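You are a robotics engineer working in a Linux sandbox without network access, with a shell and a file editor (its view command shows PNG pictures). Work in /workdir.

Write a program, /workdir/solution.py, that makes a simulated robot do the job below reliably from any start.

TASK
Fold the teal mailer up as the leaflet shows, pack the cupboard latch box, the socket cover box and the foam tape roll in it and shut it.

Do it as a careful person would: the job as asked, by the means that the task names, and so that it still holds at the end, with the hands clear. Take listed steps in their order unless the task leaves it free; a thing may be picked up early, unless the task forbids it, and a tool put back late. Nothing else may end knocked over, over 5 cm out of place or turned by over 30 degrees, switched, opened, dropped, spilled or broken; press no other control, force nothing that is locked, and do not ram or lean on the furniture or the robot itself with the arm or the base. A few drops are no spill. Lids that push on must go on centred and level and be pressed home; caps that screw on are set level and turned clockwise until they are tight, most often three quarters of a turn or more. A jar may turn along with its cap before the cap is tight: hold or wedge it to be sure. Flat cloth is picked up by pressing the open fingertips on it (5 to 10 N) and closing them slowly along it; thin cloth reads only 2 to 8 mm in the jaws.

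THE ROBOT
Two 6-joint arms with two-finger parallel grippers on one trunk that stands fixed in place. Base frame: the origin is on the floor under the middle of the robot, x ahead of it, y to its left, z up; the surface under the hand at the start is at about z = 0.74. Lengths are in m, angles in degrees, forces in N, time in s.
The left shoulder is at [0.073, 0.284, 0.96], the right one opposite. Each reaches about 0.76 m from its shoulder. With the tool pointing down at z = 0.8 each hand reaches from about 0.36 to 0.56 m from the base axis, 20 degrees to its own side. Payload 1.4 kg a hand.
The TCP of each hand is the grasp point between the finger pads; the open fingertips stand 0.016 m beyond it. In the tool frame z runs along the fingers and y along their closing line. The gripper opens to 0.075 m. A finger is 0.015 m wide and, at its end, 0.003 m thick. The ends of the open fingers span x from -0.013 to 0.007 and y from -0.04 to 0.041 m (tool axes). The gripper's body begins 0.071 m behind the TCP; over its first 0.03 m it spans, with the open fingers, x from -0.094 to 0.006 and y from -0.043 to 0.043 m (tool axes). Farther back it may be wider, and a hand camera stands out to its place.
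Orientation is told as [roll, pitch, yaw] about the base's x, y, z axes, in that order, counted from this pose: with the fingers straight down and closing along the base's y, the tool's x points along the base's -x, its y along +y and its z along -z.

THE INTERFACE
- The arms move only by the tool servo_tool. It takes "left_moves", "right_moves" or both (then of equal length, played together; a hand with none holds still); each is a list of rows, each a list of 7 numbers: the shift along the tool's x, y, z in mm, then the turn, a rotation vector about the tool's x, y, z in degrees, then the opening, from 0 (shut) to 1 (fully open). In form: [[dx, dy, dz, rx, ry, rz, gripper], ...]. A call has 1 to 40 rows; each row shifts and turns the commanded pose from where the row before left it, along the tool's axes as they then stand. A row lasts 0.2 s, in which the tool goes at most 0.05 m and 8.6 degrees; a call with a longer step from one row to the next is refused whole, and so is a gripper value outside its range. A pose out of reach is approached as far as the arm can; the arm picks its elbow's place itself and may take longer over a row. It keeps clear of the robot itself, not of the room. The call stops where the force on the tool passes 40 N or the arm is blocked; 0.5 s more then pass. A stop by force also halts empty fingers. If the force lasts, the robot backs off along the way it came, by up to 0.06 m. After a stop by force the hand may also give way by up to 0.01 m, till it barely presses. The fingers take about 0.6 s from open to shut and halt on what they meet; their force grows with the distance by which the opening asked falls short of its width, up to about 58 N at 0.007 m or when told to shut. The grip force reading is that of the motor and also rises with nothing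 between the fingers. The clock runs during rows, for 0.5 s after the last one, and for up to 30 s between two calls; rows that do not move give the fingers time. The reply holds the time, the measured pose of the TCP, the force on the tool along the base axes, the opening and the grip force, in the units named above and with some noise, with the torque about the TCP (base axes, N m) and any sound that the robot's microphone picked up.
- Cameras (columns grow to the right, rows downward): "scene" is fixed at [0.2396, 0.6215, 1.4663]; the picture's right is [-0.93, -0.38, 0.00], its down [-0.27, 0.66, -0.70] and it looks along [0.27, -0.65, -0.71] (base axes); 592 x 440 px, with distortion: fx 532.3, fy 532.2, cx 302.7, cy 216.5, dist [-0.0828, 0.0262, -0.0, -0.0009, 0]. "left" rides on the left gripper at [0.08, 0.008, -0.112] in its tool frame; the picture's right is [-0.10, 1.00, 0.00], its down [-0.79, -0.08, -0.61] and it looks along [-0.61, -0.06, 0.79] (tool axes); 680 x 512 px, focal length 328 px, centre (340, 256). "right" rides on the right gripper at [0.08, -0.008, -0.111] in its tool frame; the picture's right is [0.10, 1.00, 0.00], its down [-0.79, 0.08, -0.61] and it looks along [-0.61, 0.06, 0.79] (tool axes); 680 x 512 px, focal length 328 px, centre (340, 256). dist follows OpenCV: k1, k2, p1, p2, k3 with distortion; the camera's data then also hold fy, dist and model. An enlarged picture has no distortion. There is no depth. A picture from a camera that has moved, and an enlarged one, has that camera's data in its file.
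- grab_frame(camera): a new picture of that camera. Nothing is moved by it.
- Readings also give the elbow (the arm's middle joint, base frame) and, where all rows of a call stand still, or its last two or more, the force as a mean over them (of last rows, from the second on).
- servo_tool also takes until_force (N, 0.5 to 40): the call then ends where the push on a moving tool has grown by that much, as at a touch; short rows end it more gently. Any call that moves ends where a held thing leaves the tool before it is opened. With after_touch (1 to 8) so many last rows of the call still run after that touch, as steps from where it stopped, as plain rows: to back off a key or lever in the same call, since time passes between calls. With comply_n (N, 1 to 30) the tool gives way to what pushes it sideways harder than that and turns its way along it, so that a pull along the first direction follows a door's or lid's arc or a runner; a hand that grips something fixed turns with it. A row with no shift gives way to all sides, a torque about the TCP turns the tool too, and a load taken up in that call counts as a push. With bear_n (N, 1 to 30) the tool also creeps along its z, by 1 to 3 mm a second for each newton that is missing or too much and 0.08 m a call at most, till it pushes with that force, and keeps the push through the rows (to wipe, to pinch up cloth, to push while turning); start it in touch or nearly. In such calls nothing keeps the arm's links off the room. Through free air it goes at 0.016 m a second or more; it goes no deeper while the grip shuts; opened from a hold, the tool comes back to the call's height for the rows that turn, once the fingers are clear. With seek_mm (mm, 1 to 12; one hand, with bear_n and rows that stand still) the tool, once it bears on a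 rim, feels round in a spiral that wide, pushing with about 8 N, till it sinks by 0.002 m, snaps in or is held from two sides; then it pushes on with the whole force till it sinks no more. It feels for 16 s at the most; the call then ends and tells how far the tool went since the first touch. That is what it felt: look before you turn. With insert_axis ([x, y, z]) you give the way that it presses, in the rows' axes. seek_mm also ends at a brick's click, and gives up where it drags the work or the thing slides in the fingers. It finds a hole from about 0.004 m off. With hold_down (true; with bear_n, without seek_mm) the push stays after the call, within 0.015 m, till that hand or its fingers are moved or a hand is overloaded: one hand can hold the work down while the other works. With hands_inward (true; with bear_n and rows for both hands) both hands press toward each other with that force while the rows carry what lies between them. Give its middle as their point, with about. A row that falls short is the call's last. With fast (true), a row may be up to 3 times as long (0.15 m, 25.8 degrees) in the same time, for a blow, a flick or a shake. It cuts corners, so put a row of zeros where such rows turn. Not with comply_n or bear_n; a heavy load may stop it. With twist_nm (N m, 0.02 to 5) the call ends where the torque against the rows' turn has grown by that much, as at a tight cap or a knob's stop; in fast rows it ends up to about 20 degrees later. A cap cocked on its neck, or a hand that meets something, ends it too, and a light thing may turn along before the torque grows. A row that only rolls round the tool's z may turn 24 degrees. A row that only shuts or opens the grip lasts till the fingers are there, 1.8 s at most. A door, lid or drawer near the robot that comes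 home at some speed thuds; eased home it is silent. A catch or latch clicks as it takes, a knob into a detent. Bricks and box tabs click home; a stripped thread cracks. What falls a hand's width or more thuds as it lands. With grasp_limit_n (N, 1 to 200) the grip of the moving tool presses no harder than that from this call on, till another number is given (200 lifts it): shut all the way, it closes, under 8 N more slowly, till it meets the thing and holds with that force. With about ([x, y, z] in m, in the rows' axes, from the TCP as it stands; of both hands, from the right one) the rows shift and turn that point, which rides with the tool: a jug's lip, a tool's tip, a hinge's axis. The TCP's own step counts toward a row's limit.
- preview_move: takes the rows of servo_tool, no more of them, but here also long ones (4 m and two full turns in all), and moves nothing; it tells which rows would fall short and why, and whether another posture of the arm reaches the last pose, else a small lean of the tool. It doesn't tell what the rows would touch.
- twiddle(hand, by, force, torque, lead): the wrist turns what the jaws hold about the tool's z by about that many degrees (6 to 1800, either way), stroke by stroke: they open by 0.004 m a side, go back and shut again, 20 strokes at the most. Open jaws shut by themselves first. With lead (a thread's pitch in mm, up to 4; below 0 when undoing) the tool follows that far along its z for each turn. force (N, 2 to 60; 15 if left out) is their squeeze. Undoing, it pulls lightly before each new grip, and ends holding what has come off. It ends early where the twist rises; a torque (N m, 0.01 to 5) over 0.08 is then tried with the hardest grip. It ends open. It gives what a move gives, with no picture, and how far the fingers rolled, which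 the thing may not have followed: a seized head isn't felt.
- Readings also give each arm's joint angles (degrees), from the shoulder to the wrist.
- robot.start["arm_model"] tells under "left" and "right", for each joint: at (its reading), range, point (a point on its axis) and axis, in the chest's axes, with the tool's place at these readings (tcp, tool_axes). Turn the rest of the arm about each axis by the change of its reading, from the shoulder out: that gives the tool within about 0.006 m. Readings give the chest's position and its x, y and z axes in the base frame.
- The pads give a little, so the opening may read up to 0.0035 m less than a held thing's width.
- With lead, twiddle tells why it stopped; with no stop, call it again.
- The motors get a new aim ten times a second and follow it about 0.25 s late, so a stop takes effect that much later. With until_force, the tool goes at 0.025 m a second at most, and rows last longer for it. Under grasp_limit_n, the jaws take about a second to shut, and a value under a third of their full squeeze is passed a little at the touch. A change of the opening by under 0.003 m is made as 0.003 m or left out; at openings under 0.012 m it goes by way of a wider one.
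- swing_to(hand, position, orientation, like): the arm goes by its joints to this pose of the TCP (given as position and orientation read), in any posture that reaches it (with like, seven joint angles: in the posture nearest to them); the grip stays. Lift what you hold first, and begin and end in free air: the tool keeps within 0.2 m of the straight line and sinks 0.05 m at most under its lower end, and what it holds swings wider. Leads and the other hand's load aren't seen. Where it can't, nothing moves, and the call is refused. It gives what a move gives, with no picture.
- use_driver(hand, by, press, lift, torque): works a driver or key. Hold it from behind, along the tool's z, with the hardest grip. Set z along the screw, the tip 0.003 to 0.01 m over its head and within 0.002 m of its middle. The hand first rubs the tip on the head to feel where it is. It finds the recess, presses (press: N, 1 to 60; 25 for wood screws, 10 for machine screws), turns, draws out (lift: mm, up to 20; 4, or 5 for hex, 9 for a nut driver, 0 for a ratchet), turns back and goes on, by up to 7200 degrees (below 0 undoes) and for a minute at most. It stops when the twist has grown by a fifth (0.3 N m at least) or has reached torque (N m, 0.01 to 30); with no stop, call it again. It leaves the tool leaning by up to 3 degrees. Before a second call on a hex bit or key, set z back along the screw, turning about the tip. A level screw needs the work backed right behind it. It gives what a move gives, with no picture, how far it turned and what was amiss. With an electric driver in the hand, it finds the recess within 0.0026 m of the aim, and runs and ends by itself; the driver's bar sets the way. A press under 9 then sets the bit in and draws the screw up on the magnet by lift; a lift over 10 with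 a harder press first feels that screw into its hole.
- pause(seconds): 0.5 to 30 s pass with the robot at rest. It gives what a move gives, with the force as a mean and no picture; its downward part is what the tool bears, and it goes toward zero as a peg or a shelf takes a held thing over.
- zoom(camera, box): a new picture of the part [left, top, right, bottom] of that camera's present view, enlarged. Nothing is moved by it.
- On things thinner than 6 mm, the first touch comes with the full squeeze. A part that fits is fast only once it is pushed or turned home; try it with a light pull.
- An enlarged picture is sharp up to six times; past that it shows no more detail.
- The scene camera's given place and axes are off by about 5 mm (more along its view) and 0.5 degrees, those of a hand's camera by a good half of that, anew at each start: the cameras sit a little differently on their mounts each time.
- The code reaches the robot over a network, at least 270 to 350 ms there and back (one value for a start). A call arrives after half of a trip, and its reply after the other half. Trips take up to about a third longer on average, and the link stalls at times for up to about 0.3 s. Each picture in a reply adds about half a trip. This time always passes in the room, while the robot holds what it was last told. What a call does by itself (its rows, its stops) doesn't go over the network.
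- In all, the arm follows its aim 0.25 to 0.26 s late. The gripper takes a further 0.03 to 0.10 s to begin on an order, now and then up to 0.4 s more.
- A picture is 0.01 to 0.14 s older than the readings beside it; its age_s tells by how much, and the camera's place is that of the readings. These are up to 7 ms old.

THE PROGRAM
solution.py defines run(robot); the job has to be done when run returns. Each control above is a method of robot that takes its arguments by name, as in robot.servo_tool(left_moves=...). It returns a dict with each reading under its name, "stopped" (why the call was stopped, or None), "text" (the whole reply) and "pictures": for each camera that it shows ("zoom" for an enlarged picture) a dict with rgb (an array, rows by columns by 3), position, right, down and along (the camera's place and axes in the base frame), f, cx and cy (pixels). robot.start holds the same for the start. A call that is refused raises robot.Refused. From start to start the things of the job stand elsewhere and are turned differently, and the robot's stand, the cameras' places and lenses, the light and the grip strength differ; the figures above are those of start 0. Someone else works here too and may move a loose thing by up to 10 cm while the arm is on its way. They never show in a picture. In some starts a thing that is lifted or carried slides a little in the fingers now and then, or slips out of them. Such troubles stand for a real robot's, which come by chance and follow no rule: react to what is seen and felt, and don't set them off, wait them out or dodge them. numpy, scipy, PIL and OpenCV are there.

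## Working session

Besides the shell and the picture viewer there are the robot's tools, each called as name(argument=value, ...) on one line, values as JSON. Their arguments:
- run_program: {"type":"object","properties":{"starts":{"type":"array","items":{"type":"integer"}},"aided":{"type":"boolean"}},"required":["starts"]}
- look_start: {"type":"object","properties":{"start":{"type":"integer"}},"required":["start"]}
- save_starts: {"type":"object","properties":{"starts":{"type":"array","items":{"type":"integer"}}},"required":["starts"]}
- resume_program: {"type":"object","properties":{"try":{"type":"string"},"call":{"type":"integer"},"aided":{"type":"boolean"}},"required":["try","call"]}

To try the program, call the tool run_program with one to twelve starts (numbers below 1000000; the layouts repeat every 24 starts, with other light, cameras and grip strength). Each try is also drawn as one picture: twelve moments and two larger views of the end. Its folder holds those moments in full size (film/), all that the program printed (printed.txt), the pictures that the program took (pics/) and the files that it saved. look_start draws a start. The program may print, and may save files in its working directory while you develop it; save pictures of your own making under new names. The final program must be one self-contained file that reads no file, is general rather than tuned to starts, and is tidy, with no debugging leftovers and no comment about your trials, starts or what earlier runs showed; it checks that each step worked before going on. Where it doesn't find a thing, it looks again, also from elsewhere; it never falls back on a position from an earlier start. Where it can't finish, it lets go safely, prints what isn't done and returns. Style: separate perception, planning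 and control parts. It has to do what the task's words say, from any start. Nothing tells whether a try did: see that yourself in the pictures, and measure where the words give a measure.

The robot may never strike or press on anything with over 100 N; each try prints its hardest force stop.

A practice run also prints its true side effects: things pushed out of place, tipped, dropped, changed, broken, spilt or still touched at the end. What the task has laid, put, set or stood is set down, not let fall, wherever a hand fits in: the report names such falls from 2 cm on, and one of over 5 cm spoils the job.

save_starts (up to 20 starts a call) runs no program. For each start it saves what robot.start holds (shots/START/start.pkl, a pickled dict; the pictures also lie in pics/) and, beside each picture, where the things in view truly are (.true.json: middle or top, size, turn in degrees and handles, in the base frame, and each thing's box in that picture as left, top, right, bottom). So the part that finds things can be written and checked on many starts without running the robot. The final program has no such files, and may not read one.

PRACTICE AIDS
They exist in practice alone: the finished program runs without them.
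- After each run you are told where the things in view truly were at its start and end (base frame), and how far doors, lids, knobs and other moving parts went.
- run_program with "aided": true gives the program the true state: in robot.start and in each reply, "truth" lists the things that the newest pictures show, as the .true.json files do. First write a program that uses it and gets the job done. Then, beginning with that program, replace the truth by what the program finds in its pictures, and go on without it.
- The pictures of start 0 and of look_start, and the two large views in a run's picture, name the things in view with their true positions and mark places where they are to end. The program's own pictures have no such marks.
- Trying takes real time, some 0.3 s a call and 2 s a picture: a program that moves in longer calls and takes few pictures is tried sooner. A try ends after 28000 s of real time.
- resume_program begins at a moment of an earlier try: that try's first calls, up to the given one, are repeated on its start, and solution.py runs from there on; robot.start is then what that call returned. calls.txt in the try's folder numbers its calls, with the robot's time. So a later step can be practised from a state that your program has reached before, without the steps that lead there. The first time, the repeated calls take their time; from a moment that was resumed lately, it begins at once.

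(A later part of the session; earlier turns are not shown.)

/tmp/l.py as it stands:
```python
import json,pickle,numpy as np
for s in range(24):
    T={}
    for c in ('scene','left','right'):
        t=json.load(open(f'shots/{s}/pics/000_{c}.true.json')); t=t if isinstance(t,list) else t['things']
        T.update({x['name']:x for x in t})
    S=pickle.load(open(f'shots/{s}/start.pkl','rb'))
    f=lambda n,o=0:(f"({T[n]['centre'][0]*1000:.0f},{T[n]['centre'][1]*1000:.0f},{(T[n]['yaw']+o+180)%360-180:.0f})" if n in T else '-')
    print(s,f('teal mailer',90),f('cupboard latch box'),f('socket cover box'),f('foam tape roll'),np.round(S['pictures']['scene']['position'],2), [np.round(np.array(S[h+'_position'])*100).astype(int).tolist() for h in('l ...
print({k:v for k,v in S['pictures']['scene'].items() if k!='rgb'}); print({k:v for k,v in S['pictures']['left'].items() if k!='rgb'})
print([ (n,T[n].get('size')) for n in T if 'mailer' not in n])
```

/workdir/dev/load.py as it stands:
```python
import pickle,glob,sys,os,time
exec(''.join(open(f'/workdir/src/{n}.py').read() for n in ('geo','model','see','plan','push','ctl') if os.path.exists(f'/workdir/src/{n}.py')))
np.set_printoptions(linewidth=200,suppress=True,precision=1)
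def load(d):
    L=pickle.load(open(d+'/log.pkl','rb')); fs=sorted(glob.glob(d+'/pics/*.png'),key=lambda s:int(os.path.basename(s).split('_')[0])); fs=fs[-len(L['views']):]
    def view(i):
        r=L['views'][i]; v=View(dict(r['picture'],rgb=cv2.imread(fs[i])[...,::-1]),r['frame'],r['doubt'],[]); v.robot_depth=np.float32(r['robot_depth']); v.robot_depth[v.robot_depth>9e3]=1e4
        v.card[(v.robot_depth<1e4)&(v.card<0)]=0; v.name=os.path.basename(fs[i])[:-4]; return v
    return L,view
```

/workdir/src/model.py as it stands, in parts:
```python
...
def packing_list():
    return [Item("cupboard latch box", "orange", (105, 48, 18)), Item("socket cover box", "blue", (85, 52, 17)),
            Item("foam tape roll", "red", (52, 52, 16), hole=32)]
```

```bash
cd /workdir; cat dev/common.py
```

```text
def arc(r, a0, a1, n=None):
    """points (u, z): u measured outward from the hinge"""
    n = n or max(2, int(abs(a1-a0)/8)+1)
    return [(r*np.cos(a), 1.5+r*np.sin(a)) for a in np.radians(np.linspace(a0, a1, n))]
HOME={'left':pose(ori(),[345,300,930]),'right':pose(ori(),[345,-300,930])}
def trav(d,**P): return d.rig.travel({h:d.M@p for h,p in P.items()})
def where(d,h,y=0): return apply(inverse(d.M)@d.rig[h].tool,[0,y,TIP])
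def hold(d,h,p,R,N=16,say=False):
    d.rig[h].opening=0; trav(d,**{h:tip([*p,15],R)@pose(None,[0,0,-105])})
    d.move(**{h:[tip([*p,15],R)]},g=0)
    d.move(**{h:[tip([*p,2],R),(tip([*p,2],R),[0,0,-N])]},step=5,say=say)
def unhold(d,h,up=110):
    A=inverse(d.M)@d.rig[h].aim; d.move(**{h:[A,shifted(A,[0,0,20]),A@pose(None,[0,0,-up])]})
def polar(h,sg,r,a,Fr=0,Ft=0):
    """tip (x,z) and push for hinge at X=h, panel pointing to sg"""
    c,s=np.cos(np.radians(a)),np.sin(np.radians(a))
    return (h+sg*r*c,r*s),[-sg*(Fr*c+Ft*s),0,-Fr*s+Ft*c]
def force(d,h): return inverse(d.M)[:3,:3]@d.rig[h].force
def wait(d,s): d.rig.take(d.robot.pause(seconds=s))
def front_wall(d):
    rig=d.rig
    H=ori(-90,-15,28); hold(d,'left',(12,25),H,24); HP=lambda n,N=24:(tip([12,25,2],H),[-n,0,-N])
    g=40; rig['right'].opening=g; D=5; N=16
    R=ori(-90,0,-14); F=lambda x,z: tip([x,30,z],R,y=-g/2)
    trav(d,right=F(-138,60)); d.move(right=[F(-138,10)],g=g)
    d.move(right=[(F(-137,0),[0,0,-D])],step=6)
    d.move(right=[(F(-126,0),[0,0,-D]),(F(-124,0),[N/2,0,-D]),(F(-121,0),[N,0,-D]),(F(-121,0),[N,0,0])]+[(F(*p),f) for a in (10,18,26,36) for p,f in [polar(-54,-1,67,a,N,min(5,.27*a)+1.5)]],left=[HP(0),HP(0),HP(9)],step=6); print(where(d,'right',-g/2))
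    R2=ori(-90,0,-35); F2=lambda x,z: tip([x,30,z],R2,y=-g/2)
    d.move(right=[F(-113,36),F(-140,30),F2(-142,15),F2(-140,2)],left=HP(0,18),step=12); d.truth('released',front=9); need(d.folds['front']>3,'lift')
    d.move(right=[F2(-120,2)]+[(F2(*p),f) for b in (12,30,45,60) for p,f in [polar(-54,-1,60,b,0,min(3,.2*b))]]+[F2(*polar(-54,-1,60,40)[0]),F2(-135,40)],step=10); d.truth('hooked',front=30)
    R3=ori(-90,0,-48); F3=lambda x,z: tip([x,25,z],R3)
    d.move(right=[F3(-140,30),F3(-135,10)],g=0,step=12)
    d.move(right=[(F3(*p),f) for b in np.linspace(10,130,9) for p,f in [polar(-54,-1,58,b,0,min(3.5,.1*b))]],step=12); wait(d,7)
    d.move(right=[F3(*polar(-54,-1,60,b)[0]) for b in (110,90,65)]+[F3(-120,70),F3(-110,130)],step=18)
    unhold(d,'left'); rig.travel({'left':HOME['left']}); d.truth('front',front=77)

def back_wall(d):
    rig=d.rig
    hold(d,'right',(-18,15),ori(-90,-10,-20),20); d.truth('held')
    g=40; rig['left'].opening=g; N=7; D=5
    R=ori(-90,0,12); F=lambda x,z,R=R,g=g: tip([x,10,z],R,y=g/2)
    trav(d,left=F(310,60)); d.move(left=[F(310,10)],g=g)
    d.move(left=[(F(309,0),[0,0,-D])],step=6)
    d.move(left=[(F(298,0),[0,0,-D]),(F(297,0),[-N-2,0,-D]),(F(297,0),[-N,0,0])]+[(F(*p),f) for a in (5,10,15,20,29) for p,f in [polar(54,1,241-a*.3,a,N,1.5)]],step=9); print(where(d,'left',g/2))
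    R2=ori(-90,0,55); F2=lambda x,z: tip([x,10,z],R2)
    d.move(left=[F(270,105),F(320,90)],step=20); d.move(left=[F2(320,30),F2(312,7)],g=0,step=15); d.truth('released',lid=7)
    d.move(left=[F2(290,7)]+[(F2(*p),f) for a in (5,15,25,35,45,55,68) for p,f in [polar(54,1,226-a*.15,a,0,1)]],step=20); d.truth('',back=55,lid=23)
    d.move(left=[(F2(110,160),[-1.3,0,0]),(F2(88,105),[-2,0,0]),(F2(66,60),[-3.5,0,0])]+[(F2(*p),f) for a in (92,110) for p,f in [polar(54,1,58,a,0,3.5)]],step=14); print(where(d,'left')); wait(d,7); d.truth('',back=106,lid=9)
    R3=ori(-90,0,70); F3=lambda x,z: tip([x,10,z],R3)
    d.move(left=[F3(60,55),F3(105,45)],step=14); unhold(d,'right'); d.truth('back',back=60)
def squeeze(d):
    RR,RL=ori(-90,0,-70),ori(-90,0,70); Fr=lambda x,z: tip([x,10,z],RR); Fl=lambda x,z: tip([x,10,z],RL)
    d.move(right=[tip([-110,10,110],ori(-90,0,-45)),Fr(-100,65),Fr(*polar(-54,-1,58,74)[0])])
    for aa in ((60,70),(85,),(100,115),(130,)):
        d.move(right=[(Fr(*p),f) for a in aa for p,f in [polar(-54,-1,58,77+(a-60)*53/70,0,min(3.5,(a-60)*.07))]],left=[(Fl(*p),f) for a in aa for p,f in [polar(54,1,58,a,0,min(3.5,(a-60)*.07))]],step=10)
        print(where(d,'right'),where(d,'left'),end=''); M=d.M; d.truth('',front=aa[-1],back=aa[-1]); d.M=M
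    wait(d,7)
    d.move(right=[Fr(*polar(-54,-1,58,a)[0]) for a in (110,90,70)]+[Fr(-110,50)],left=[Fl(*polar(54,1,58,a)[0]) for a in (110,90,70)]+[Fl(120,50)],step=12); d.truth('walls',front=78,back=78)
def panel_point(folds,name,x,y,z=0):
    F=panel_frames(folds)[name]; return apply(F,[x,y,z]),F[:3,2]
def carry(d,goal,hands=HANDS):
    rig=d.rig
    for _ in range(3):
        if gap(d.M,goal)[0]<8 and gap(d.M,goal)[1]<4: return
        best=None
        for h in hands:
            for yaw in (-90,90):
                G=tip(panel_point(d.folds,'front',-54-42,-28*np.sign(yaw),1.5)[0],ori(yaw,0,d.folds['front']-90))
                n=0
                while n<=20 and posture_for(rig[h],between(d.M,goal,n/20)@G) is not None: n+=1
                if best is None or n>best[0]: best=(n,h,G)
        n,h,G=best; end=between(d.M,goal,(n-1)/20); print('carry',h,n)
        up=G@pose(None,[0,0,-65]); rig[h].opening=45; trav(d,**{h:shifted(up,[0,0,15])}); d.move(**{h:[up,G]},step=15); rig.grip(h,0,grasp_limit_n=15); print('w',rig[h].width)
        rig.move({h:[between(d.M,end,s)@shifted(G,[0,0,3 if s<1 else 0]) for s in np.linspace(0,1,12)]},step=15); d.M=end
        rig.grip(h,40); d.move(**{h:[up]},step=15); d.truth('carried',cam=h); print('  wanted',end[:2,3],heading(end))
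def ear(d,side,which,top=147,r=41):
    h=side; s=SIDES[side]; e=-1 if which=='front' else 1; name=f'{side} {which} ear'
    def P(a,F=0,r=r,back=0):
        p,n=panel_point({**d.folds,name:a},name,e*(54+20),s*(90+r),-4-back)
        yaw=np.interp(a,(0,90,145),(10,15,22) if e<0 else (3,18,35))
        p[2]=np.interp(a,(30,90,147),(19,24,20)); return (tip(p,turn('z',s*yaw)@ori(0,-s*62)),n*F)
    S=P(0,back=25 if e<0 else 14)[0]; d.rig[h].opening=0
    d.move(**{h:[shifted(S,[0,s*55,25]),S]},step=25)
    d.move(**{h:[P(a,min(2.7,a*.15)) for a in np.linspace(0,top,11)]},step=10,say=True); wait(d,7); d.truth('held',cam=h,**{name:top})
    d.move(**{h:[P(a) for a in (top-20,top-40,85)]+[shifted(P(70)[0],[0,s*30,5]),shifted(P(70)[0],[0,s*70,25])]},step=15); d.truth(name,cam=h,**{name:85})
def strip_lift(d,side):
    h=side; s=SIDES[side]; rig=d.rig; g=40; N=6; D=5; rig[h].opening=g
    R=ori(0,-s*12); F=lambda y,z: tip([0,s*y,z],R,y=s*g/2); sw=lambda f:[0,s*f[0],f[2]]
    trav(d,**{h:F(256,60)}); d.move(**{h:[F(256,10)]},g=g)
    d.move(**{h:[(F(255,0),[0,0,-D])]},step=6)
    d.move(**{h:[(F(244,0),[0,0,-D]),(F(243,0),[0,-s*(N+2),-D]),(F(243,0),[0,-s*N,0])]+[(F(*p),sw(f)) for a in (5,10,15,20,25) for p,f in [polar(93.3,1,149-a*.3,a,N,1.5)]]},step=9,rest=10); print(where(d,h,s*g/2)); d.truth('lifted',cam=h)
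    R2=ori(0,-s*55); F2=lambda y,z: tip([0,s*y,z],R2)
    d.move(**{h:[F(245,50),F(270,50)]},step=20); d.move(**{h:[F2(270,30),F2(258,7)]},g=0,step=15); d.truth('released',cam=h)
def strip_point(side,a,b,r=50,z=-3):
    return panel_point({f'{side} outer':a,f'{side} top':b/2,f'{side} inner':b/2},f'{side} inner',0,SIDES[side]*(173.2+r),z)
def strip_over(d,side):
    h=side; s=SIDES[side]
    def P(a,tilt,F,g=0):
        p,n=strip_point(side,a,0,r=45); return tip(p+[0,0,max(0,7-p[2])],turn('x',-s*tilt)@ori(0,0,-a/6),y=-s*g/2),n*F,g
    d.move(**{h:[P(0,55,0)]+[P(a,55,1.2) for a in np.linspace(8,50,5)]+[P(60,53,1.2,20),P(70,50,1.2,45),P(80,47,1.2,65),P(88,45,1.2,75)]},step=18,say=True); d.truth('up',cam=h,**{f'{side} outer':90})
def strip_tuck(d,side):
    h=side; s=SIDES[side]; M=d.M
    def P(b,F=3.3):
        roll=np.interp(b,(0,40,90,120,150,175),(45,42,32,18,8,0)); R=turn('x',-s*roll)@ori(0,0,-np.interp(b,(0,90),(15,33)))
        p,n=strip_point(side,91,b,r=np.interp(b,(0,100,150),(44,44,50)),z=-1)
        g=min(75,(94.8+np.interp(b,(70,100,130,170,180),(15,5,2,0,-5))-s*p[1])/np.cos(np.radians(roll)))
        return tip(p,R,y=-s*g/2),n*F*[0,b<100,1],g
    d.move(**{h:[P(b) for b in (0,20,40,55,70,80,90,100,110,120,130,140,150,160,170,180)]},step=7,say=True,rest=1); d.truth(f'tuck',cam=h,**{f'{side} top':90,f'{side} inner':90}); need(gap(M,d.M)[0]<10 and gap(d.rig[h].aim,d.rig[h].tool)[0]<25,'slid'); d.M=M
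    rig=d.rig; rig.grip(h,0,grasp_limit_n=50); d.say(h)
    A=inverse(d.M)@rig[h].tool
    for lim,N in ((14,26),(10,26)):
        d.move(**{h:[(A,[0,0,-N])]},grasp_limit_n=lim,rest=4,say=True); d.truth(f'{lim} {N}',cam=h)
    d.move(**{h:[inverse(d.M)@rig[h].tool]},grasp_limit_n=200)
def strip_leave(d,side):
    h=side; d.rig.grip(h,40); d.truth('open',cam=h)
    A=inverse(d.M)@d.rig[h].aim; d.move(**{h:[A@pose(None,[0,0,-90])]},step=15); d.truth('out',cam=h)
def straighten(d,side):
    h=side; s=SIDES[side]
    F=lambda x,y,z,f=0:(tip([x,s*y,z],turn('z',s*15)@ori(0,-s*62)),[f,0,0])
    d.move(**{h:[F(60,175,110),F(122,175,130),F(122,125,130)]},step=25); d.move(**{h:[F(52,125,132,-.5)]},step=10,say=True,rest=2); d.truth('straight',cam=h,back=92)
    d.move(**{h:[F(80,125,130),F(80,175,130),F(-90,135,50),F(-90,84,42)]},step=18); d.move(**{h:[F(-65,84,42,1.5)]},step=7,say=True,rest=2); d.truth('straight',cam=h,front=92,back=85)
    d.move(**{h:[F(-85,84,42),F(-85,135,50)]},step=12); d.truth('straightened',cam=h,front=85)
def hold_in(d,h,N=26):
    s=SIDES[h]; hold(d,h,(7,s*38),turn('x',-8*s)@ori(0,0,-31),N)
def overfold(d,which,top=152):
    W={'right':(-54,-1,ori(-90,0,-70)),'left':(54,1,ori(-90,0,70))}; h='right' if which=='front' else 'left'; o='left' if h=='right' else 'right'
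    def P(h,a,Ft=0,r=58,down=0):
        x0,sg,R=W[h]; p,f=polar(x0,sg,r,a,0,Ft); return tip([p[0],10,p[1]],R),np.array(f)+[0,0,-down]
    d.move(**{k:[P(k,a,min(3.5,(a-60)*.07)) for a in (70,85,100,115,128)] for k in W},step=10)
    d.move(**{h:[P(h,128,2,down=3)],o:[P(o,a,0,r) for a,r in ((110,58),(90,50),(70,40),(45,40))]},step=12)
    for a in (140,top): 
        d.move(**{h:[P(h,a,2,down=5+(a-128)*.25)]},step=5,say=True,rest=2); M=d.M; d.truth(which,**{which:a}); d.M=M
    wait(d,8); d.say(h)
    d.move(**{h:[P(h,130,1)]+[P(h,a) for a in (110,90,70)],o:[P(o,45,0,40),P(o,60,0,50)]},step=12); d.truth('over',cam=h,**{which:90})
def lidframe(d,lid=None):
    f=dict(d.folds)
    if lid is not None: f['lid']=lid
    return panel_frames(f)['lid']@inverse(panel_frames({'back':90})['lid'])
def hold_top(d,h,N=20,X=-15,T=55):
    s=SIDES[h]; R=turn('z',s*10)@ori(0,-s*T); P=lambda z,y=90:tip([X,s*y,z],R); d.rig[h].opening=0
    trav(d,**{h:P(120,150)}); d.move(**{h:[P(95),P(84)]},g=0,step=15,rest=1,say=True)
    d.move(**{h:[P(78),(P(78),[0,0,-N])]},step=4,say=True,rest=2); d.truth('top held',cam=h)
def unhold_top(d,h):
    s=SIDES[h]; A=inverse(d.M)@d.rig[h].aim; d.move(**{h:[A,shifted(A,[0,0,15]),shifted(A,[0,s*70,45])]})
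def pinch_lid(d,h,T=52):
    s=SIDES[h]; G=lidframe(d)@tip([54,s*62,148],ori(s*90,-s*T)); d.rig[h].opening=60
    trav(d,**{h:G@pose(None,[0,0,-95])}); d.move(**{h:[G]},step=15); d.rig.grip(h,0,grasp_limit_n=40); d.say(h); d.truth('pinched',cam=h)
def unpinch(d,h):
    d.rig.grip(h,60,grasp_limit_n=200); A=inverse(d.M)@d.rig[h].aim; d.move(**{h:[A@pose(None,[0,0,-95])]},step=20)
def flap(d,h,top=105):
    s=SIDES[h]; L=lidframe(d); R=ori(0,0,-35); d.rig[h].opening=0
    def P(a,F=0,off=0):
        c,n=np.cos(np.radians(a)),np.sin(np.radians(a)); o=1.5+off+14*np.tan(np.radians(max(0,30-a)))
        return tip(apply(L,[54-52*n+o*c,s*25,179.1+52*c+o*n]),R,x=np.interp(a,(60,130),(6,3))),L[:3,:3]@[-F*c,0,-F*n]
    S=P(0,0,20)[0]; trav(d,**{h:shifted(S,[0,0,40])}); d.move(**{h:[S]},step=15)
    d.move(**{h:[P(a,min(3.5,a*.2)) for a in np.linspace(0,top,9)]},step=10,say=True,rest=3); d.truth('flap held',cam=h,flap=top)
    d.move(**{h:[P(a) for a in (top-15,top-35,40)]+[shifted(P(40)[0],[0,s*90,20])]},step=15); d.truth('flap',flap=55)
def wing(d,h,top=168,r=46,T=52):
    s=SIDES[h]; L=lidframe(d); R=ori(s*90,-s*T); name=f'{h} wing'
    def P(a,F=0,off=0):
        c,n=np.cos(np.radians(a)),np.sin(np.radians(a)); o=1.5+off+18*np.tan(np.radians(max(0,20-a)))
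        x=54-r*n+o*c+np.interp(a,(70,110),(3,0)); g=min(75,56-x) if a>90 else 75
        return L@tip([x,s*(82.2+r*c+o*n),130],R,y=s*g/2,x=4),L[:3,:3]@[-F*c,-s*F*n,0],g
    S=P(0,0,15)[0]; d.rig[h].opening=75; trav(d,**{h:shifted(S,[0,s*50,20])}); d.move(**{h:[S]},step=15)
    for aa in ((0,15,30),(45,60,75),(90,105,120,135,150,160,top)):
        d.move(**{h:[P(a,np.interp(a,(0,15,100,140),(0,2.5,2.5,0))) for a in aa]},step=8,say=True,rest=2); M=d.M; d.truth('wing',cam=h,**{name:aa[-1]}); d.M=M
    wait(d,7); d.say(h)
    d.move(**{h:[P(a) for a in (145,130,110,90,75)]+[(shifted(P(75)[0],[0,s*60,25]),np.zeros(3),75)]},step=12); d.truth('wing free',cam=h,**{name:95})
def wedge(d,h,a,f=111,r=48,F=0,lift=0,extra=0):
    s=SIDES[h]; p=np.interp(a,(5,55),(3,22)); R=ori(-s*90,-s*20,-p); L=lidframe(d,a)
    c,n=np.cos(np.radians(f)),np.sin(np.radians(f)); A=apply(L,[54-r*n+1.5*c,s*15,179.1+r*c+1.5*n])
    across=R[:,1]*s; normal=L[:3,0]; g=(apply(L,[55.5,0,179.1])-A)@normal/(across@normal)+extra
    return tip(A+[0,0,lift],R,y=-s*g/2,x=5),-F*normal,g
def close(d,h):
    a0=d.folds['lid']; S=wedge(d,h,a0,lift=60,extra=12); d.rig[h].opening=S[2]; trav(d,**{h:S[0]})
    d.move(**{h:[wedge(d,h,a0,lift=30,extra=12),wedge(d,h,a0,extra=8)]},step=7,say=True,rest=1); M=d.M; d.truth('wedge',cam=h,flap=111); d.M=M
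    for aa in ((12,20,28),(36,44,50),(56,62)):
        d.move(**{h:[wedge(d,h,a,F=1.5) for a in aa]},step=7,say=True,rest=2); d.truth('closing',cam=h,lid=aa[-1]); d.M=M
def press_lid(d,h):
    s=SIDES[h]; A=inverse(d.M)@d.rig[h].aim; g=d.rig[h].opening; R=ori(-s*90,0,0)
    def P(a,u,F,R): L=lidframe(d,a); return tip(apply(L,[55.5,s*15,74.5+u]),R,y=s*g/2,x=5),-F*L[:3,0]
    u=apply(inverse(lidframe(d,62))@A,[0,s*g/2,TIP])[2]-74.5; print('u',u,'g',g)
    d.move(**{h:[P(62,u,1.5,ori(-s*90,-s*20,-12)),P(68,u,2,ori(-s*90,-s*20,0)),P(78,u,3,ori(-s*90,-s*20,8)),P(90,u,4,ori(-s*90,-s*20,12))]},step=6,say=True,rest=2); d.truth('pressed',cam=h,lid=90,flap=90)
    d.move(**{h:[P(90,u,10,ori(-s*90,-s*20,12))]},say=True,rest=2); wait(d,10); d.truth('pressed',cam=h)
    A=inverse(d.M)@d.rig[h].aim; d.move(**{h:[A,shifted(A,[0,0,15]),shifted(A,[0,0,70])]},step=6); d.truth('let go',cam=h)
def tip_compliance(arm):
    T,points,axes=arm.kinematics.chain(arm.angles+arm.offsets); J=np.cross(axes,apply(T,(0,0,TIP))-points).T/1000
    return J@np.diag(1/STIFFNESS)@J.T*1000
def sweep(d,h,P,angles,F,Fmax=8,gain=.7,say=True,**k):
    """P(a) -> (pose, unit push[, opening]); the push adapts to the lag"""
    arm=d.rig[h]
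    for a in angles:
        G,n,*g=P(a); d.move(**{h:[(G,F*n,*g)]},step=8,**k); N=d.M[:3,:3]@n
        lag=(apply(arm.aim,(0,0,TIP))-apply(arm.tool,(0,0,TIP)))@N
        if say and not MOCK: print(f'      a={a:.0f} F={F:.1f} lag={lag:.1f}',(inverse(d.M)[:3,:3]@(apply(arm.tool,(0,0,TIP))-apply(arm.aim,(0,0,TIP)))).round())
        if not MOCK: F=np.clip(F+gain*lag/(N@tip_compliance(arm)@N),0,Fmax)
    return F
def hold_top(d,h,N=20,X=-15,T=55,Y=87.5):
    s=SIDES[h]; R=turn('z',s*10)@ori(0,-s*T); P=lambda z,y=Y:tip([X,s*y,z],R); d.rig[h].opening=0
    trav(d,**{h:P(120,150)}); d.move(**{h:[P(95),P(82)]},g=0,step=15,rest=1,say=True)
    d.move(**{h:[P(76),(P(76),[0,-s*N*.15,-N])]},step=4,say=True,rest=2); d.truth('top held',cam=h)
def flap(d,h,top=108):
    s=SIDES[h]; L=lidframe(d); R=ori(0,0,-35); d.rig[h].opening=0
    def P(a,off=0):
        c,n=np.cos(np.radians(a)),np.sin(np.radians(a)); o=1.5+off+14*np.tan(np.radians(max(0,30-a)))
        return tip(apply(L,[54-52*n+o*c,s*25,179.1+52*c+o*n]),R,x=np.interp(a,(60,130),(6,3))),L[:3,:3]@[-c,0,-n]
    S=P(0,20)[0]; trav(d,**{h:shifted(S,[0,0,40])}); d.move(**{h:[S,P(0)[0]]},step=15)
    sweep(d,h,P,np.linspace(15,top,10),3.5,9); d.truth('flap held',cam=h,flap=top)
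    d.move(**{h:[P(a)[0] for a in (top-15,top-35,40)]+[shifted(P(40)[0],[0,s*90,20])]},step=15); d.truth('flap',flap=55)
def wedge(d,h,a,f,g=None,r=46,lift=0):
    s=SIDES[h]; p=np.interp(a,(5,60),(3,35)); R=ori(-s*90,-s*np.interp(a,(5,40),(22,5)),-p); L=lidframe(d,a)
    c,n=np.cos(np.radians(f)),np.sin(np.radians(f)); A=apply(L,[54-r*n+1.5*c,s*15,179.1+r*c+1.5*n])
    across=R[:,1]*s; normal=L[:3,0]; g=g or (apply(L,[55.5,0,179.1])-A)@normal/(across@normal)
    return tip(A+[0,0,lift],R,y=-s*(g/2+np.interp(f+a-p,(80,110),(3,0))),x=5),L[:3,:3]@[-c,0,-n],g
def close(d,h):
    a0,f0=d.folds['lid'],d.folds['flap']; M=d.M; S=wedge(d,h,a0,f0,60,lift=20); d.rig[h].opening=60; trav(d,**{h:S[0]})
    sweep(d,h,lambda f:wedge(d,h,a0,f,60),np.linspace(f0+5,110,5),.3,4); d.truth('wedge',cam=h,flap=111); d.M=M
    G,n,g=wedge(d,h,a0,112); d.move(**{h:[(G,n*2,g)]},step=5); d.say(h); d.truth('wedge',cam=h,flap=111); d.M=M
    F=1.5
    for aa in ((12,20,28),(36,44,50),(56,62)):
        F=sweep(d,h,lambda a:(wedge(d,h,a,112)[0],-lidframe(d,a)[:3,0],wedge(d,h,a,112)[2]),aa,F,6); d.say(h); d.truth('closing',cam=h,lid=aa[-1]); d.M=M
def press_lid(d,h):
    s=SIDES[h]; A=inverse(d.M)@d.rig[h].aim; g=d.rig[h].opening; M=d.M
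    u=apply(inverse(lidframe(d,62))@A,[0,s*g/2,TIP])[2]-74.5; print('u',u,'g',g)
    def P(a): L=lidframe(d,a); return tip(apply(L,[55.5,s*15,74.5+u]),ori(-s*90,-s*5,np.interp(a,(62,66,76,90),(-35,-20,0,8))),y=s*g/2,x=5),-L[:3,0]
    F=sweep(d,h,P,(66,72,78,84,90),3,10); d.truth('pressed',cam=h,lid=90,flap=90); d.M=M
    wait(d,10); d.truth('pressed',cam=h)
    A=inverse(d.M)@d.rig[h].aim; d.move(**{h:[A,shifted(A,[0,0,15]),shifted(A,[0,0,70])]},step=6); d.truth('let go',cam=h)
def sweep(d,h,P,angles,F,Fmax=8,gain=.8,slack=5,say=True,**k):
    """P(a) -> (pose, unit push[, opening]); the push adapts to the lag"""
    arm=d.rig[h]
    for a in angles:
        for again in range(3):
            G,n,*g=P(a); d.move(**{h:[(G,F*n,*g)]},step=8,**k); N=d.M[:3,:3]@n
            lag=(apply(arm.aim,(0,0,TIP))-apply(arm.tool,(0,0,TIP)))@N
            if MOCK: break
            if say: print(f'      a={a:.0f} F={F:.1f} lag={lag:.1f}',(inverse(d.M)[:3,:3]@(apply(arm.tool,(0,0,TIP))-apply(arm.aim,(0,0,TIP)))).round())
            full=F>=Fmax; F=np.clip(F+gain*lag/(N@tip_compliance(arm)@N),0,Fmax)
            if lag<slack or full: break
    return F
def pinch_flap(d,h,T=55):
    s=SIDES[h]; G=lidframe(d)@about([54,0,179.1],'y',-d.folds['flap'])@tip([54,s*58,179.1+42],ori(s*90,-s*T)); d.rig[h].opening=40
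    trav(d,**{h:G@pose(None,[0,0,-60])}); d.move(**{h:[G]},step=15); d.rig.grip(h,0,grasp_limit_n=40); d.move(**{h:[(G,[0,0,-6])]},say=True); d.truth('pinched',cam=h)
def unpinch(d,h,g=60,back=95):
    A=inverse(d.M)@d.rig[h].aim; d.move(**{h:[A]}); d.rig.grip(h,g,grasp_limit_n=200); d.move(**{h:[A@pose(None,[0,0,-back])]},step=20)
def wedge(d,h,a,f,g=None,r=47,lift=0,more=0):
    s=SIDES[h]; p=np.interp(a,(5,35,60),(3,8,26)); R=ori(-s*90,-s*np.interp(a,(5,40),(22,5)),-p); L=lidframe(d,a)
    c,n=np.cos(np.radians(f)),np.sin(np.radians(f)); A=apply(L,[54-r*n+1.5*c,-s*10,179.1+r*c+1.5*n])
    across=R[:,1]*s; normal=L[:3,0]; g=g or (apply(L,[55.5,0,179.1])-A)@normal/(across@normal)+more
    return tip(A+[0,0,lift],R,y=-s*(g/2+np.interp(f+a-p,(80,110),(3,0))),x=5),L[:3,:3]@[-c,0,-n],g
def close(d,h,FA=5.5):
    a0,f0=d.folds['lid'],d.folds['flap']; M=d.M; S=wedge(d,h,a0,f0,60,lift=20); d.rig[h].opening=60; trav(d,**{h:S[0]})
    d.move(**{h:[(G,n*F,g) for f,F in zip(np.linspace(f0,114,6),np.linspace(0,FA,6)) for G,n,g in [wedge(d,h,a0,f,55)]]},step=6,rest=2,say=True); d.truth('wedge',cam=h,flap=111); d.M=M
    for aa in ((12,20,28),(34,40),(45,50),(54,),(58,),(62,)):
        d.move(**{h:[(G,n*FA-lidframe(d,a)[:3,0]*np.interp(a,(10,30),(.5,1.5)),g) for a in aa for G,n,g in [wedge(d,h,a,114,more=2)]]},step=6,rest=1,say=True); d.truth('closing',cam=h,lid=aa[-1]); d.M=M
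def press_lid(d,h):
    s=SIDES[h]; A=inverse(d.M)@d.rig[h].aim; g=d.rig[h].opening; M=d.M
    u=apply(inverse(lidframe(d,62))@A,[0,s*g/2,TIP])[2]-74.5; print('u',u,'g',g)
    def P(a): L=lidframe(d,a); return tip(apply(L,[55.5,-s*10,74.5+u]),ori(-s*90,-s*5,np.interp(a,(62,66,76,90),(-26,-15,-2,4))),y=s*65/2,x=5),-L[:3,0],65
    F=sweep(d,h,P,(64,68,73,78,84,90),3,12,slack=3); d.truth('pressed',cam=h,lid=90,flap=90); d.M=M
    wait(d,10); d.truth('pressed',cam=h)
    A=inverse(d.M)@d.rig[h].aim; d.move(**{h:[A,shifted(A,[0,0,15]),shifted(A,[0,0,70])]},step=6); d.truth('let go',cam=h)
```

```bash
cd /workdir; cat src_old/plan.py; cat dev/t5.py dev/m.py; python3 /tmp/l.py; nproc
```

```text
# ======================================================================= planning

OPEN = 75.0         # full opening of a gripper
TIP = 16.0          # the fingertips stand this far beyond the TCP
FRICTION_CENTRE = np.array([57.0, 0.0])
FRICTION_RADIUS = 150.0
STAND_FRONT = 165.0  # the robot's own stand reaches nearly this far forward


def lean(yaw=0.0, roll=0.0, pitch=0.0):
    """Fingers down and turned by yaw; then roll > 0 points them toward +Y, pitch > 0 toward +X."""
    return turn("y", -pitch) @ turn("x", roll) @ turn("z", yaw) @ FINGERS_DOWN


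def fingertip(point, rotation, across=0.0):
    """Tool pose that puts the fingertips (or the one that far across the closing line) at a point."""
    return pose(rotation, np.asarray(point, float) - rotation @ [0, across, TIP])


def posture_for(arm, goal):
    """Joint angles that reach a pose well within the limits and clear of the stand, or None."""
    kinematics = arm.kinematics
    out = goal[:2, 3] - 150 * goal[:2, 2] - kinematics.points[0, :2]
    guess = np.array([np.degrees(np.arctan2(out[1], out[0])) * kinematics.axes[0, 2], 30, 90, 55, 90, 0])
    seen = kinematics.forward(guess)[:3, :3].T @ goal[:3, 0]
    sense = kinematics.axes[5] @ kinematics.tool[:3, 2]
    guess[5] = np.clip(sense * np.degrees(np.arctan2(seen[1], seen[0])), -110, 110)
    angles, miss = kinematics.solve(goal, guess)
    slack = np.minimum(angles - arm.offsets - kinematics.limits[:, 0], kinematics.limits[:, 1] - angles + arm.offsets)
    corners = apply(goal, [(95, 0, -111), (6, 45, -90), (6, -45, -90), (-94, 45, -90), (-94, -45, -90), (-44, 0, -190)])
    if miss > 0.5 or slack.min() < 3 or not 25 < angles[2] < 155 or corners[:, 0].min() < STAND_FRONT:
        return None
    return angles


def blank_distance_map():
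    mask = np.full((900, 900), 255, np.uint8)
    for panel in PANELS.values():
        cv2.fillPoly(mask, [np.int32(np.array(panel[3]) + 450)], 0)
    return cv2.distanceTransform(mask, cv2.DIST_L2, 3)


BLANK_DISTANCE = blank_distance_map()


def spin(vectors, degrees):
    """Plane vectors as complex numbers, turned."""
    return vectors * np.exp(1j * np.radians(degrees))


def blank_clearance(centres, yaws, obstacles):
    """Least distance of obstacle points from the flat blank, for many places of it (complex numbers)."""
    local = spin(obstacles - centres[..., None], -yaws[..., None])
    columns, rows = (np.clip(part + 450, 0, 899).astype(int) for part in (local.real, local.imag))
    return BLANK_DISTANCE[rows, columns].min(-1)


def push_menu():
    """Pushes on the blank's edges: point, inward normal, and the pole and angle of the turn that follows."""
    spots = [(-126.5 + 1j * y, 1) for y in (30, 60, 82)] + [(298 + 1j * y, -1) for y in (5, 42)]
    spots += [(x + 1j * y, -1j) for x, y in ((-90, 141), (85, 141), (2, 244), (188, 146), (260, 77.5))]
    spots += [(s * x + 1j * y, -s) for s in (1, -1) for x, y in ((51, 190), (49, 226))]
    spots += [(np.conj(point), np.conj(normal)) for point, normal in spots]
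    centre, menu = complex(*FRICTION_CENTRE), []
    for point, normal in spots:
        for slant in (-18, 0, 18):
            force = spin(normal, slant)
            rate = (np.conj(point - centre) * force).imag / FRICTION_RADIUS ** 2 + 1e-7
            pole = centre + 1j * force / rate
            for length in (20, 40, 65, 95, 130, 170, 220):
                if length < 100 or abs(rate) > 0.003:
                    menu.append((point, normal, pole, np.degrees(np.sign(rate) * length / abs(point - pole))))
    point, normal, pole, angle = np.array(menu).T
    return point, normal, pole, angle.real


PUSHES = push_menu()


def push_poses(hand, arm, place, index):
    """Tool poses for one push of the menu, from above the run-up to its end; None if out of reach."""
    point, normal, pole, angle = (column[index] for column in PUSHES)
    stages = [place @ about((pole.real, pole.imag, 0), "z", a) for a in np.linspace(0, angle, 7)]
    facing = np.degrees(np.angle(normal)) + 180
    for slant in (0, 45, -45, 90, -90):
        rotation = lean(facing + slant)
        poses = [stage @ fingertip((p.real, p.imag, z), rotation)
                 for stage, p, z in [(stages[0], point - 22 * normal, 40), (stages[0], point - 22 * normal, 0)]
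                 + [(stage, point - 4 * normal, 0) for stage in stages]]
        if all(posture_for(arm, poses[k]) is not None for k in (-1, 0, 5)):
            return poses
    return None


def plan_push(arms, place, cost_of, table_edge, obstacles):
    """First push (hand, tool poses, expected place) of a short series that lowers cost_of(centres, yaws) the most."""
    point, normal, pole, angle = PUSHES
    shoulders = {hand: complex(*arm.kinematics.points[0, :2]) for hand, arm in arms.items()}

    def expand(centres, yaws):
        centres, yaws = centres[:, None], yaws[:, None]
        poles, usable, price = centres + spin(pole, yaws), dict.fromkeys(shoulders, True), 0.0
        for share in (0.0, 0.5, 1.0):
            now, yaw = poles + spin(centres - poles, share * angle), yaws + share * angle
            finger = now + spin(point, yaw)
            way = 1j * np.sign(angle) * (finger - poles) / np.abs(finger - poles)
            for hand, shoulder in shoulders.items():
                out = finger - shoulder
                # a fingertip that slides straight away from its shoulder digs into the table
                usable[hand] &= (np.abs(np.abs(out) - 355) < 115) & ((way * np.conj(out)).real < 0.8 * np.abs(out))
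                usable[hand] &= (finger.real > max(215, table_edge + 25)) & (finger.imag * SIDES[hand] > -130)
            if share:
                price += np.maximum(0, 25 - blank_clearance(now, yaw, obstacles)) * 2
                price += np.maximum(0, max(table_edge + 55, 300) - (now + spin(complex(*FRICTION_CENTRE), yaw)).real) * 3
        price += 8 + np.where(usable["left"] | usable["right"], 0, 1e4)
        return now, yaw, price, usable

    centres, yaws, paid, usable = (part[0] if isinstance(part, np.ndarray) else part for part in
                                   expand(np.array([complex(*place[:2, 3])]), np.array([heading(place)])))
    first = np.arange(len(paid))
    best = paid + cost_of(centres, yaws)
    for _ in range(3):
        keep = np.argsort(paid + cost_of(centres, yaws))
        keep = keep[np.sort(np.unique(np.round(centres[keep] / 12) + 1e3 * np.round(yaws[keep] / 6), return_index=True)[1])][:90]
        centres, yaws, price, _ = expand(centres[keep], yaws[keep])
        paid, first = (paid[keep, None] + price).ravel(), np.repeat(first[keep], len(angle))
        centres, yaws = centres.ravel(), yaws.ravel()
        np.minimum.at(best, first, paid + cost_of(centres, yaws))
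    for index in np.argsort(best)[:40]:
        for hand in sorted(arms, key=lambda hand: abs(complex(*apply(place, (point[index].real, point[index].imag, 0))[:2]) - shoulders[hand])):
            poses = push_poses(hand, arms[hand], place, index) if usable[hand][0, index] else None
            if poses:
                return hand, poses, place @ about((pole[index].real, pole[index].imag, 0), "z", angle[index])
    return None

exec(open('dev/load.py').read())
tiles=[]
for d in sorted(glob.glob('runs/055_*')):
    L,view=load(d); V=[view(i) for i in range(L['first'],L['first']+7)]; out=[]
    where=np.zeros((225,350),bool); where[45:190,20:330]=True
    for item in packing_list():
        t=L['truth'][item.name]; c=np.array(t['centre'][:2])*1000
        plan=merged(table_picture(V,lambda colour:likeness(item,colour),item.size[2])); sc,*pl=best_match(np.where(where,plan,-1),[item.top],[0] if item.round else range(0,180,10))
        w2=where.copy(); cv2.circle(w2.view(np.uint8),(int((pl[1]+700)/4),int(pl[0]/4)),20,0,-1); s2=best_match(np.where(w2,plan,-1),[item.top],[0] if item.round else range(0,180,10))[0]
        v=view(L['close'][item.name]); P=find_item(item,[v],where)
        if P is None: out.append(f'{sc:.2f}/{s2:.2f} None'); continue
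        P,share=fit_item(item,v,P)
        out.append(f"{sc:.2f}/{s2:.2f} {np.linalg.norm(pl[:2]-P[:2,3]):.0f} {share:.2f} {np.r_[P[:2,3]-c,0 if item.round else (heading(P)-t['yaw']+90)%180-90].round()}")
    print(d[9:],' | '.join(out))
    W=table_picture(V,lambda c:(c[...,0]-c[...,2])/(c[...,0]+c[...,2]+20)); im=cv2.applyColorMap(np.uint8(np.clip(np.nan_to_num(np.nanmedian(W,0),nan=-1)*500,0,255)),cv2.COLORMAP_JET); tiles.append(im[::-1,::-1])
cv2.imwrite('dev/a.png',np.vstack([np.hstack(tiles[k:k+5]) for k in (0,5)]))
"""montage: python3 dev/m.py RUN cols scale name..."""
import sys,glob,os
from PIL import Image,ImageDraw
run=sys.argv[1]
run=sorted(glob.glob('runs/*'),key=lambda s:int(os.path.basename(s).split('_')[0]))[-1] if run=='-' else glob.glob(f'runs/{run}*')[0]
cols=int(sys.argv[2]); sc=float(sys.argv[3])
fs=[]
for n in sys.argv[4:]:
    if ':' in n:
        a,b=n.split(':'); al=sorted(glob.glob(f'{run}/pics/*.png'),key=lambda s:int(os.path.basename(s).split('_')[0])); fs+=al[int(a) if a else None:int(b) if b else None]
    elif n.isdigit(): fs+=sorted(glob.glob(f'{run}/pics/{int(n):03d}_*.png'))
    else: fs+=sorted(glob.glob(f'{run}/{n}'))
ims=[Image.open(f).convert('RGB') for f in fs]
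w=int(max(i.width for i in ims)*sc); h=int(max(i.height for i in ims)*sc)
out=Image.new('RGB',(w*cols,h*((len(ims)+cols-1)//cols)))
for k,(f,i) in enumerate(zip(fs,ims)):
    i=i.resize((int(i.width*sc),int(i.height*sc)),Image.LANCZOS).point(lambda v:int(255*(v/255)**0.75)); ImageDraw.Draw(i).text((3,3),os.path.basename(f)[:-4],fill='yellow'); out.paste(i,(w*(k%cols),h*(k//cols)))
out.save('dev/a.png'); print(run,len(fs))
0 (330,-142,6) (353,232,-51) (511,-332,-111) (357,-535,-3) [0.24 0.62 1.47] [[27, -2, 95], [26, -30, 100]]
1 (464,78,-151) (461,419,-154) (499,-407,-177) (606,-219,-149) [ 0.46 -0.7   1.51] [[31, 14, 98], [30, -16, 99]]
2 (504,9,118) (529,346,89) (462,-471,52) (412,-282,-80) [0.41 0.73 1.48] [[31, 12, 95], [37, -21, 95]]
3 (455,-51,-161) (381,282,-12) (377,-461,-81) (276,-324,126) [0.5  0.61 1.57] [[27, 4, 95], [33, -29, 95]]
4 (487,87,-61) (403,360,-57) (292,-254,103) (516,-430,-46) [0.1  0.94 1.7 ] [[30, 14, 102], [31, -13, 100]]
5 (453,38,-36) (578,307,-161) (436,-301,58) (566,-317,-8) [ 0.23 -0.71  1.34] [[32, 11, 95], [25, -10, 102]]
6 (367,-43,-7) (329,315,162) (368,-390,-82) (534,-428,135) [ 0.11 -0.61  1.65] [[29, 41, 95], [21, -51, 97]]
7 (429,-135,-61) (437,241,-150) (269,-389,-3) (451,-472,-57) [0.13 0.9  2.23] [[27, -1, 95], [29, -26, 95]]
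8 (338,-77,-23) (374,323,-86) (646,-380,-23) (426,-379,160) [0.16 0.98 1.69] [[27, 3, 95], [31, -25, 103]]
9 (438,-71,1) (394,411,21) (618,-295,-68) (293,-255,-163) [0.1  0.8  1.36] [[26, 8, 97], [36, -17, 95]]
10 (379,-50,4) (507,376,-176) (301,-363,26) (462,-394,134) [0.08 0.67 1.41] [[27, 3, 95], [35, -27, 95]]
11 (332,-97,-4) (489,179,-131) (398,-442,116) (598,-276,161) [-0.07 -1.15  1.55] [[27, 0, 95], [30, -26, 95]]
12 (430,-122,9) (514,366,-165) (459,-463,156) (600,-406,82) [ 0.42 -0.75  1.54] [[27, 2, 98], [31, -24, 95]]
13 (295,-92,22) (534,312,-70) (541,-240,52) (257,-365,143) [0.28 0.8  1.38] [[27, 5, 95], [31, -24, 95]]
14 (277,-155,-16) (423,257,126) (523,-365,-102) (561,-473,-120) [0.15 1.11 2.03] [[27, -1, 95], [33, -38, 95]]
15 (385,77,0) (397,430,-92) (492,-209,85) (298,-207,57) [0.3  0.76 1.53] [[30, 15, 98], [31, -11, 95]]
16 (389,67,-15) (292,468,-136) (429,-329,-26) (421,-164,29) [ 0.38 -0.94  1.69] [[35, 18, 95], [26, -8, 100]]
17 (455,-11,-145) (441,298,-16) (230,-325,-100) (525,-406,116) [ 0.49 -0.84  1.35] [[32, 9, 95], [36, -23, 95]]
18 (444,-109,53) (356,271,126) (597,-399,-68) (366,-325,133) [ 0.5  -0.83  1.49] [[27, 4, 99], [30, -26, 95]]
19 (366,-61,1) (443,407,26) (634,-245,-51) (496,-354,-69) [ 0.36 -0.66  1.62] [[27, 7, 101], [24, -49, 102]]
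20 (362,-197,21) (358,239,-91) (318,-466,-160) (447,-497,-101) [-0.04 -1.12  1.59] [[27, -4, 95], [27, -28, 95]]
21 (361,-27,-2) (329,377,-160) (497,-340,-46) (240,-242,-127) [ 0.02 -0.99  1.59] [[32, 9, 95], [30, -15, 99]]
22 (428,-55,43) (392,286,95) (444,-342,-27) (332,-235,61) [0.18 0.57 1.52] [[27, 5, 95], [30, -16, 100]]
23 (397,-20,2) (389,371,-125) (255,-246,110) (523,-362,160) [-0.22  0.83  2.19] [[26, 9, 101], [33, -22, 95]]
{'position': array([-0.223 ,  0.8278,  2.1875]), 'right': array([-0.7911, -0.6117,  0.    ]), 'down': array([-0.4787,  0.619 , -0.6226]), 'along': array([ 0.3809, -0.4925, -0.7825]), 'f': 554.2, 'cx': 302.7, 'cy': 216.5, 'fy': 554.1, 'dist': array([-0.0828,  0.0262, -0.    , -0.0009,  0.    ]), 'model': 'radial', 'age_s': 0.073}
{'position': array([0.1767, 0.0977, 1.1195]), 'right': array([ 0.1011,  0.9948, -0.0114]), 'down': array([ 0.7903, -0.0734,  0.6083]), 'along': array([ 0.6044, -0.0704, -0.7936]), 'f': 327.7, 'cx': 340.0, 'cy': 256.0, 'age_s': 0.023}
[('cupboard latch box', [0.105, 0.048, 0.018]), ('socket cover box', [0.085, 0.052, 0.017]), ('foam tape roll', [0.052, 0.052, 0.016])]
2
```

```bash
cd /workdir; python3 dev/t5.py 2>/dev/null >/dev/null; cp dev/a.png dev/b.png; python3 dev/m.py 055_start16 4 0.55 -11: ; ls runs | tail -12; ls shots | tr '\n' ' '
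```

```text
runs/055_start16 11
053_start1
054_start1
055_start12
055_start15
055_start16
055_start19
055_start2
055_start21
055_start22
055_start4
055_start7
055_start8
0 1 10 11 12 13 14 15 16 17 18 19 2 20 21 22 23 3 4 5 6 7 8 9 
```

View /workdir/dev/b.png

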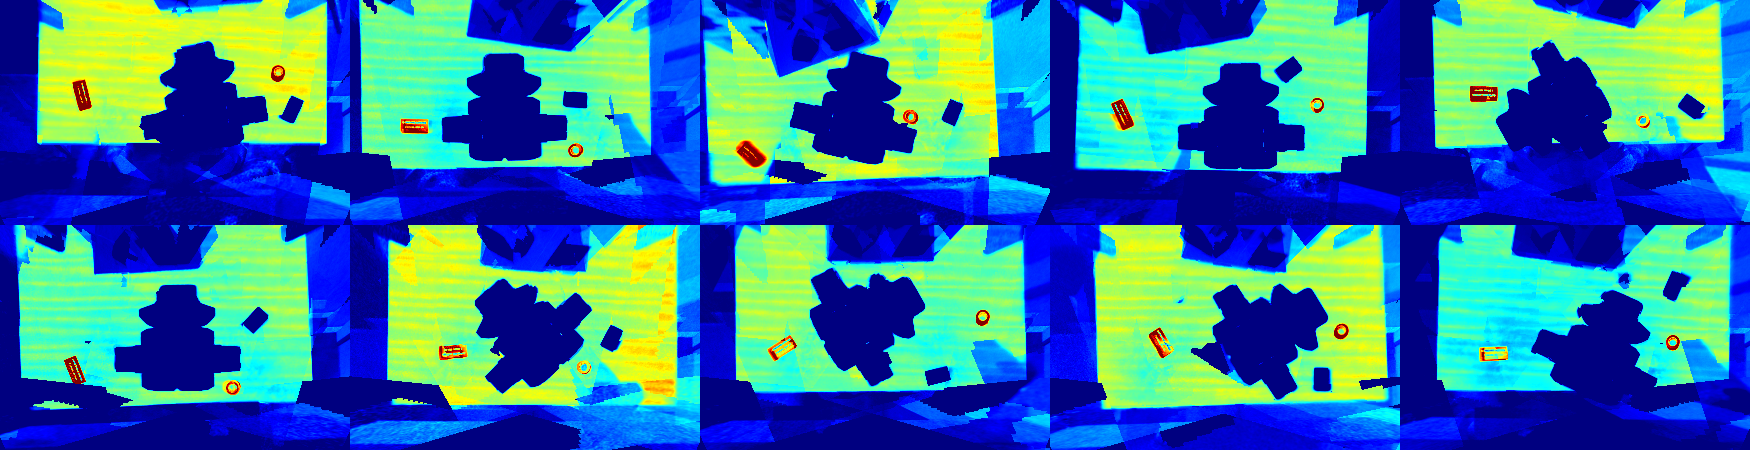

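View /workdir/dev/a.png

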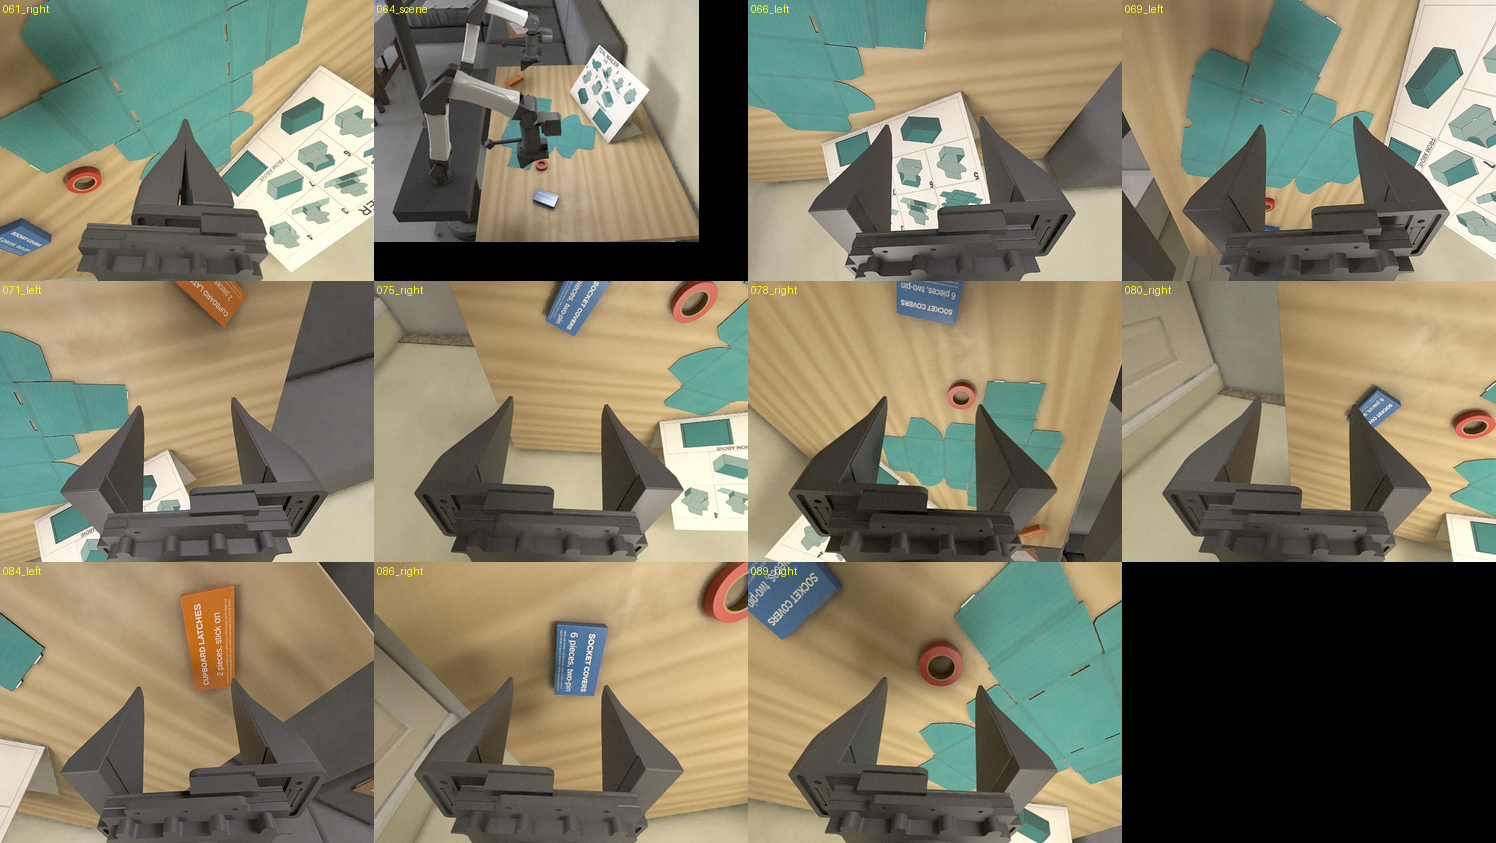

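```bash
cd /workdir; cat > dev/t6.py <<'E'
exec(open('dev/load.py').read())
tiles=[]
for d in sorted(glob.glob('runs/055_*')):
    L,view=load(d); row=[]
    for item in packing_list():
        v=view(L['close'][item.name]); row.append(cv2.resize(np.uint8(v.colour[40:300,220:500,::-1]),(168,156)))
    v=view(L['first']); row.append(cv2.resize(np.uint8(v.colour[...,::-1]),(210,156)))
    tiles.append(np.hstack(row))
    v=view(L['close']['foam tape roll']); c=v.colour.reshape(-1,3); r,g,b=c.T; top=c.max(1)+20
    red=((r-g)/top>0.3)&(g-b<0.3*(r-b)); wood=(r-b)/(r+b+20)>0.15
    v=view(L['close']['cupboard latch box']); c2=v.colour.reshape(-1,3); r,g,b=c2.T; top=c2.max(1)+20; org=(1.5*(r-g)-.5*(r-b))/top>0.2
    print(d[9:],red.sum(),np.median(c[red],0),np.median(c[wood],0),np.median(c2[org],0))
cv2.imwrite('dev/a.png',np.hstack([np.vstack(tiles[:5]),np.vstack(tiles[5:])]))
E
python3 dev/t6.py
```

```text
start12 3402 [91.8 42.8 35.6] [134.2 103.4  67.1] [172.7  83.4  25.6]
start15 3549 [75.5 26.9 19.8] [127.3 105.2  70.5] [111.7  57.5  22.5]
start16 2896 [114.7  43.   30.8] [160.6 129.5  81. ] [176.   84.   22.2]
start19 3739 [133.2  34.2  26.8] [132.2 108.4  75.6] [174.   88.4  35. ]
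start2 3771 [155.9  46.   34.6] [158.4 127.8  85. ] [176.3  85.9  16.1]
start21 3591 [138.9  41.2  33.3] [130.6 105.6  72. ] [132.6  67.5  22.2]
start22 3571 [71.3 17.4 10.8] [133.2 108.4  73.1] [193.5  92.1  25. ]
start4 3338 [100.8  27.1  19.6] [102.5  87.4  57.6] [104.1  49.4  12.7]
start7 3396 [151.2  42.7  31.2] [136.8 110.5  72.5] [197.4  96.1  33.6]
start8 3407 [139.6  34.8  28.3] [146.  118.8  83.9] [206.9 117.8  66.3]
```

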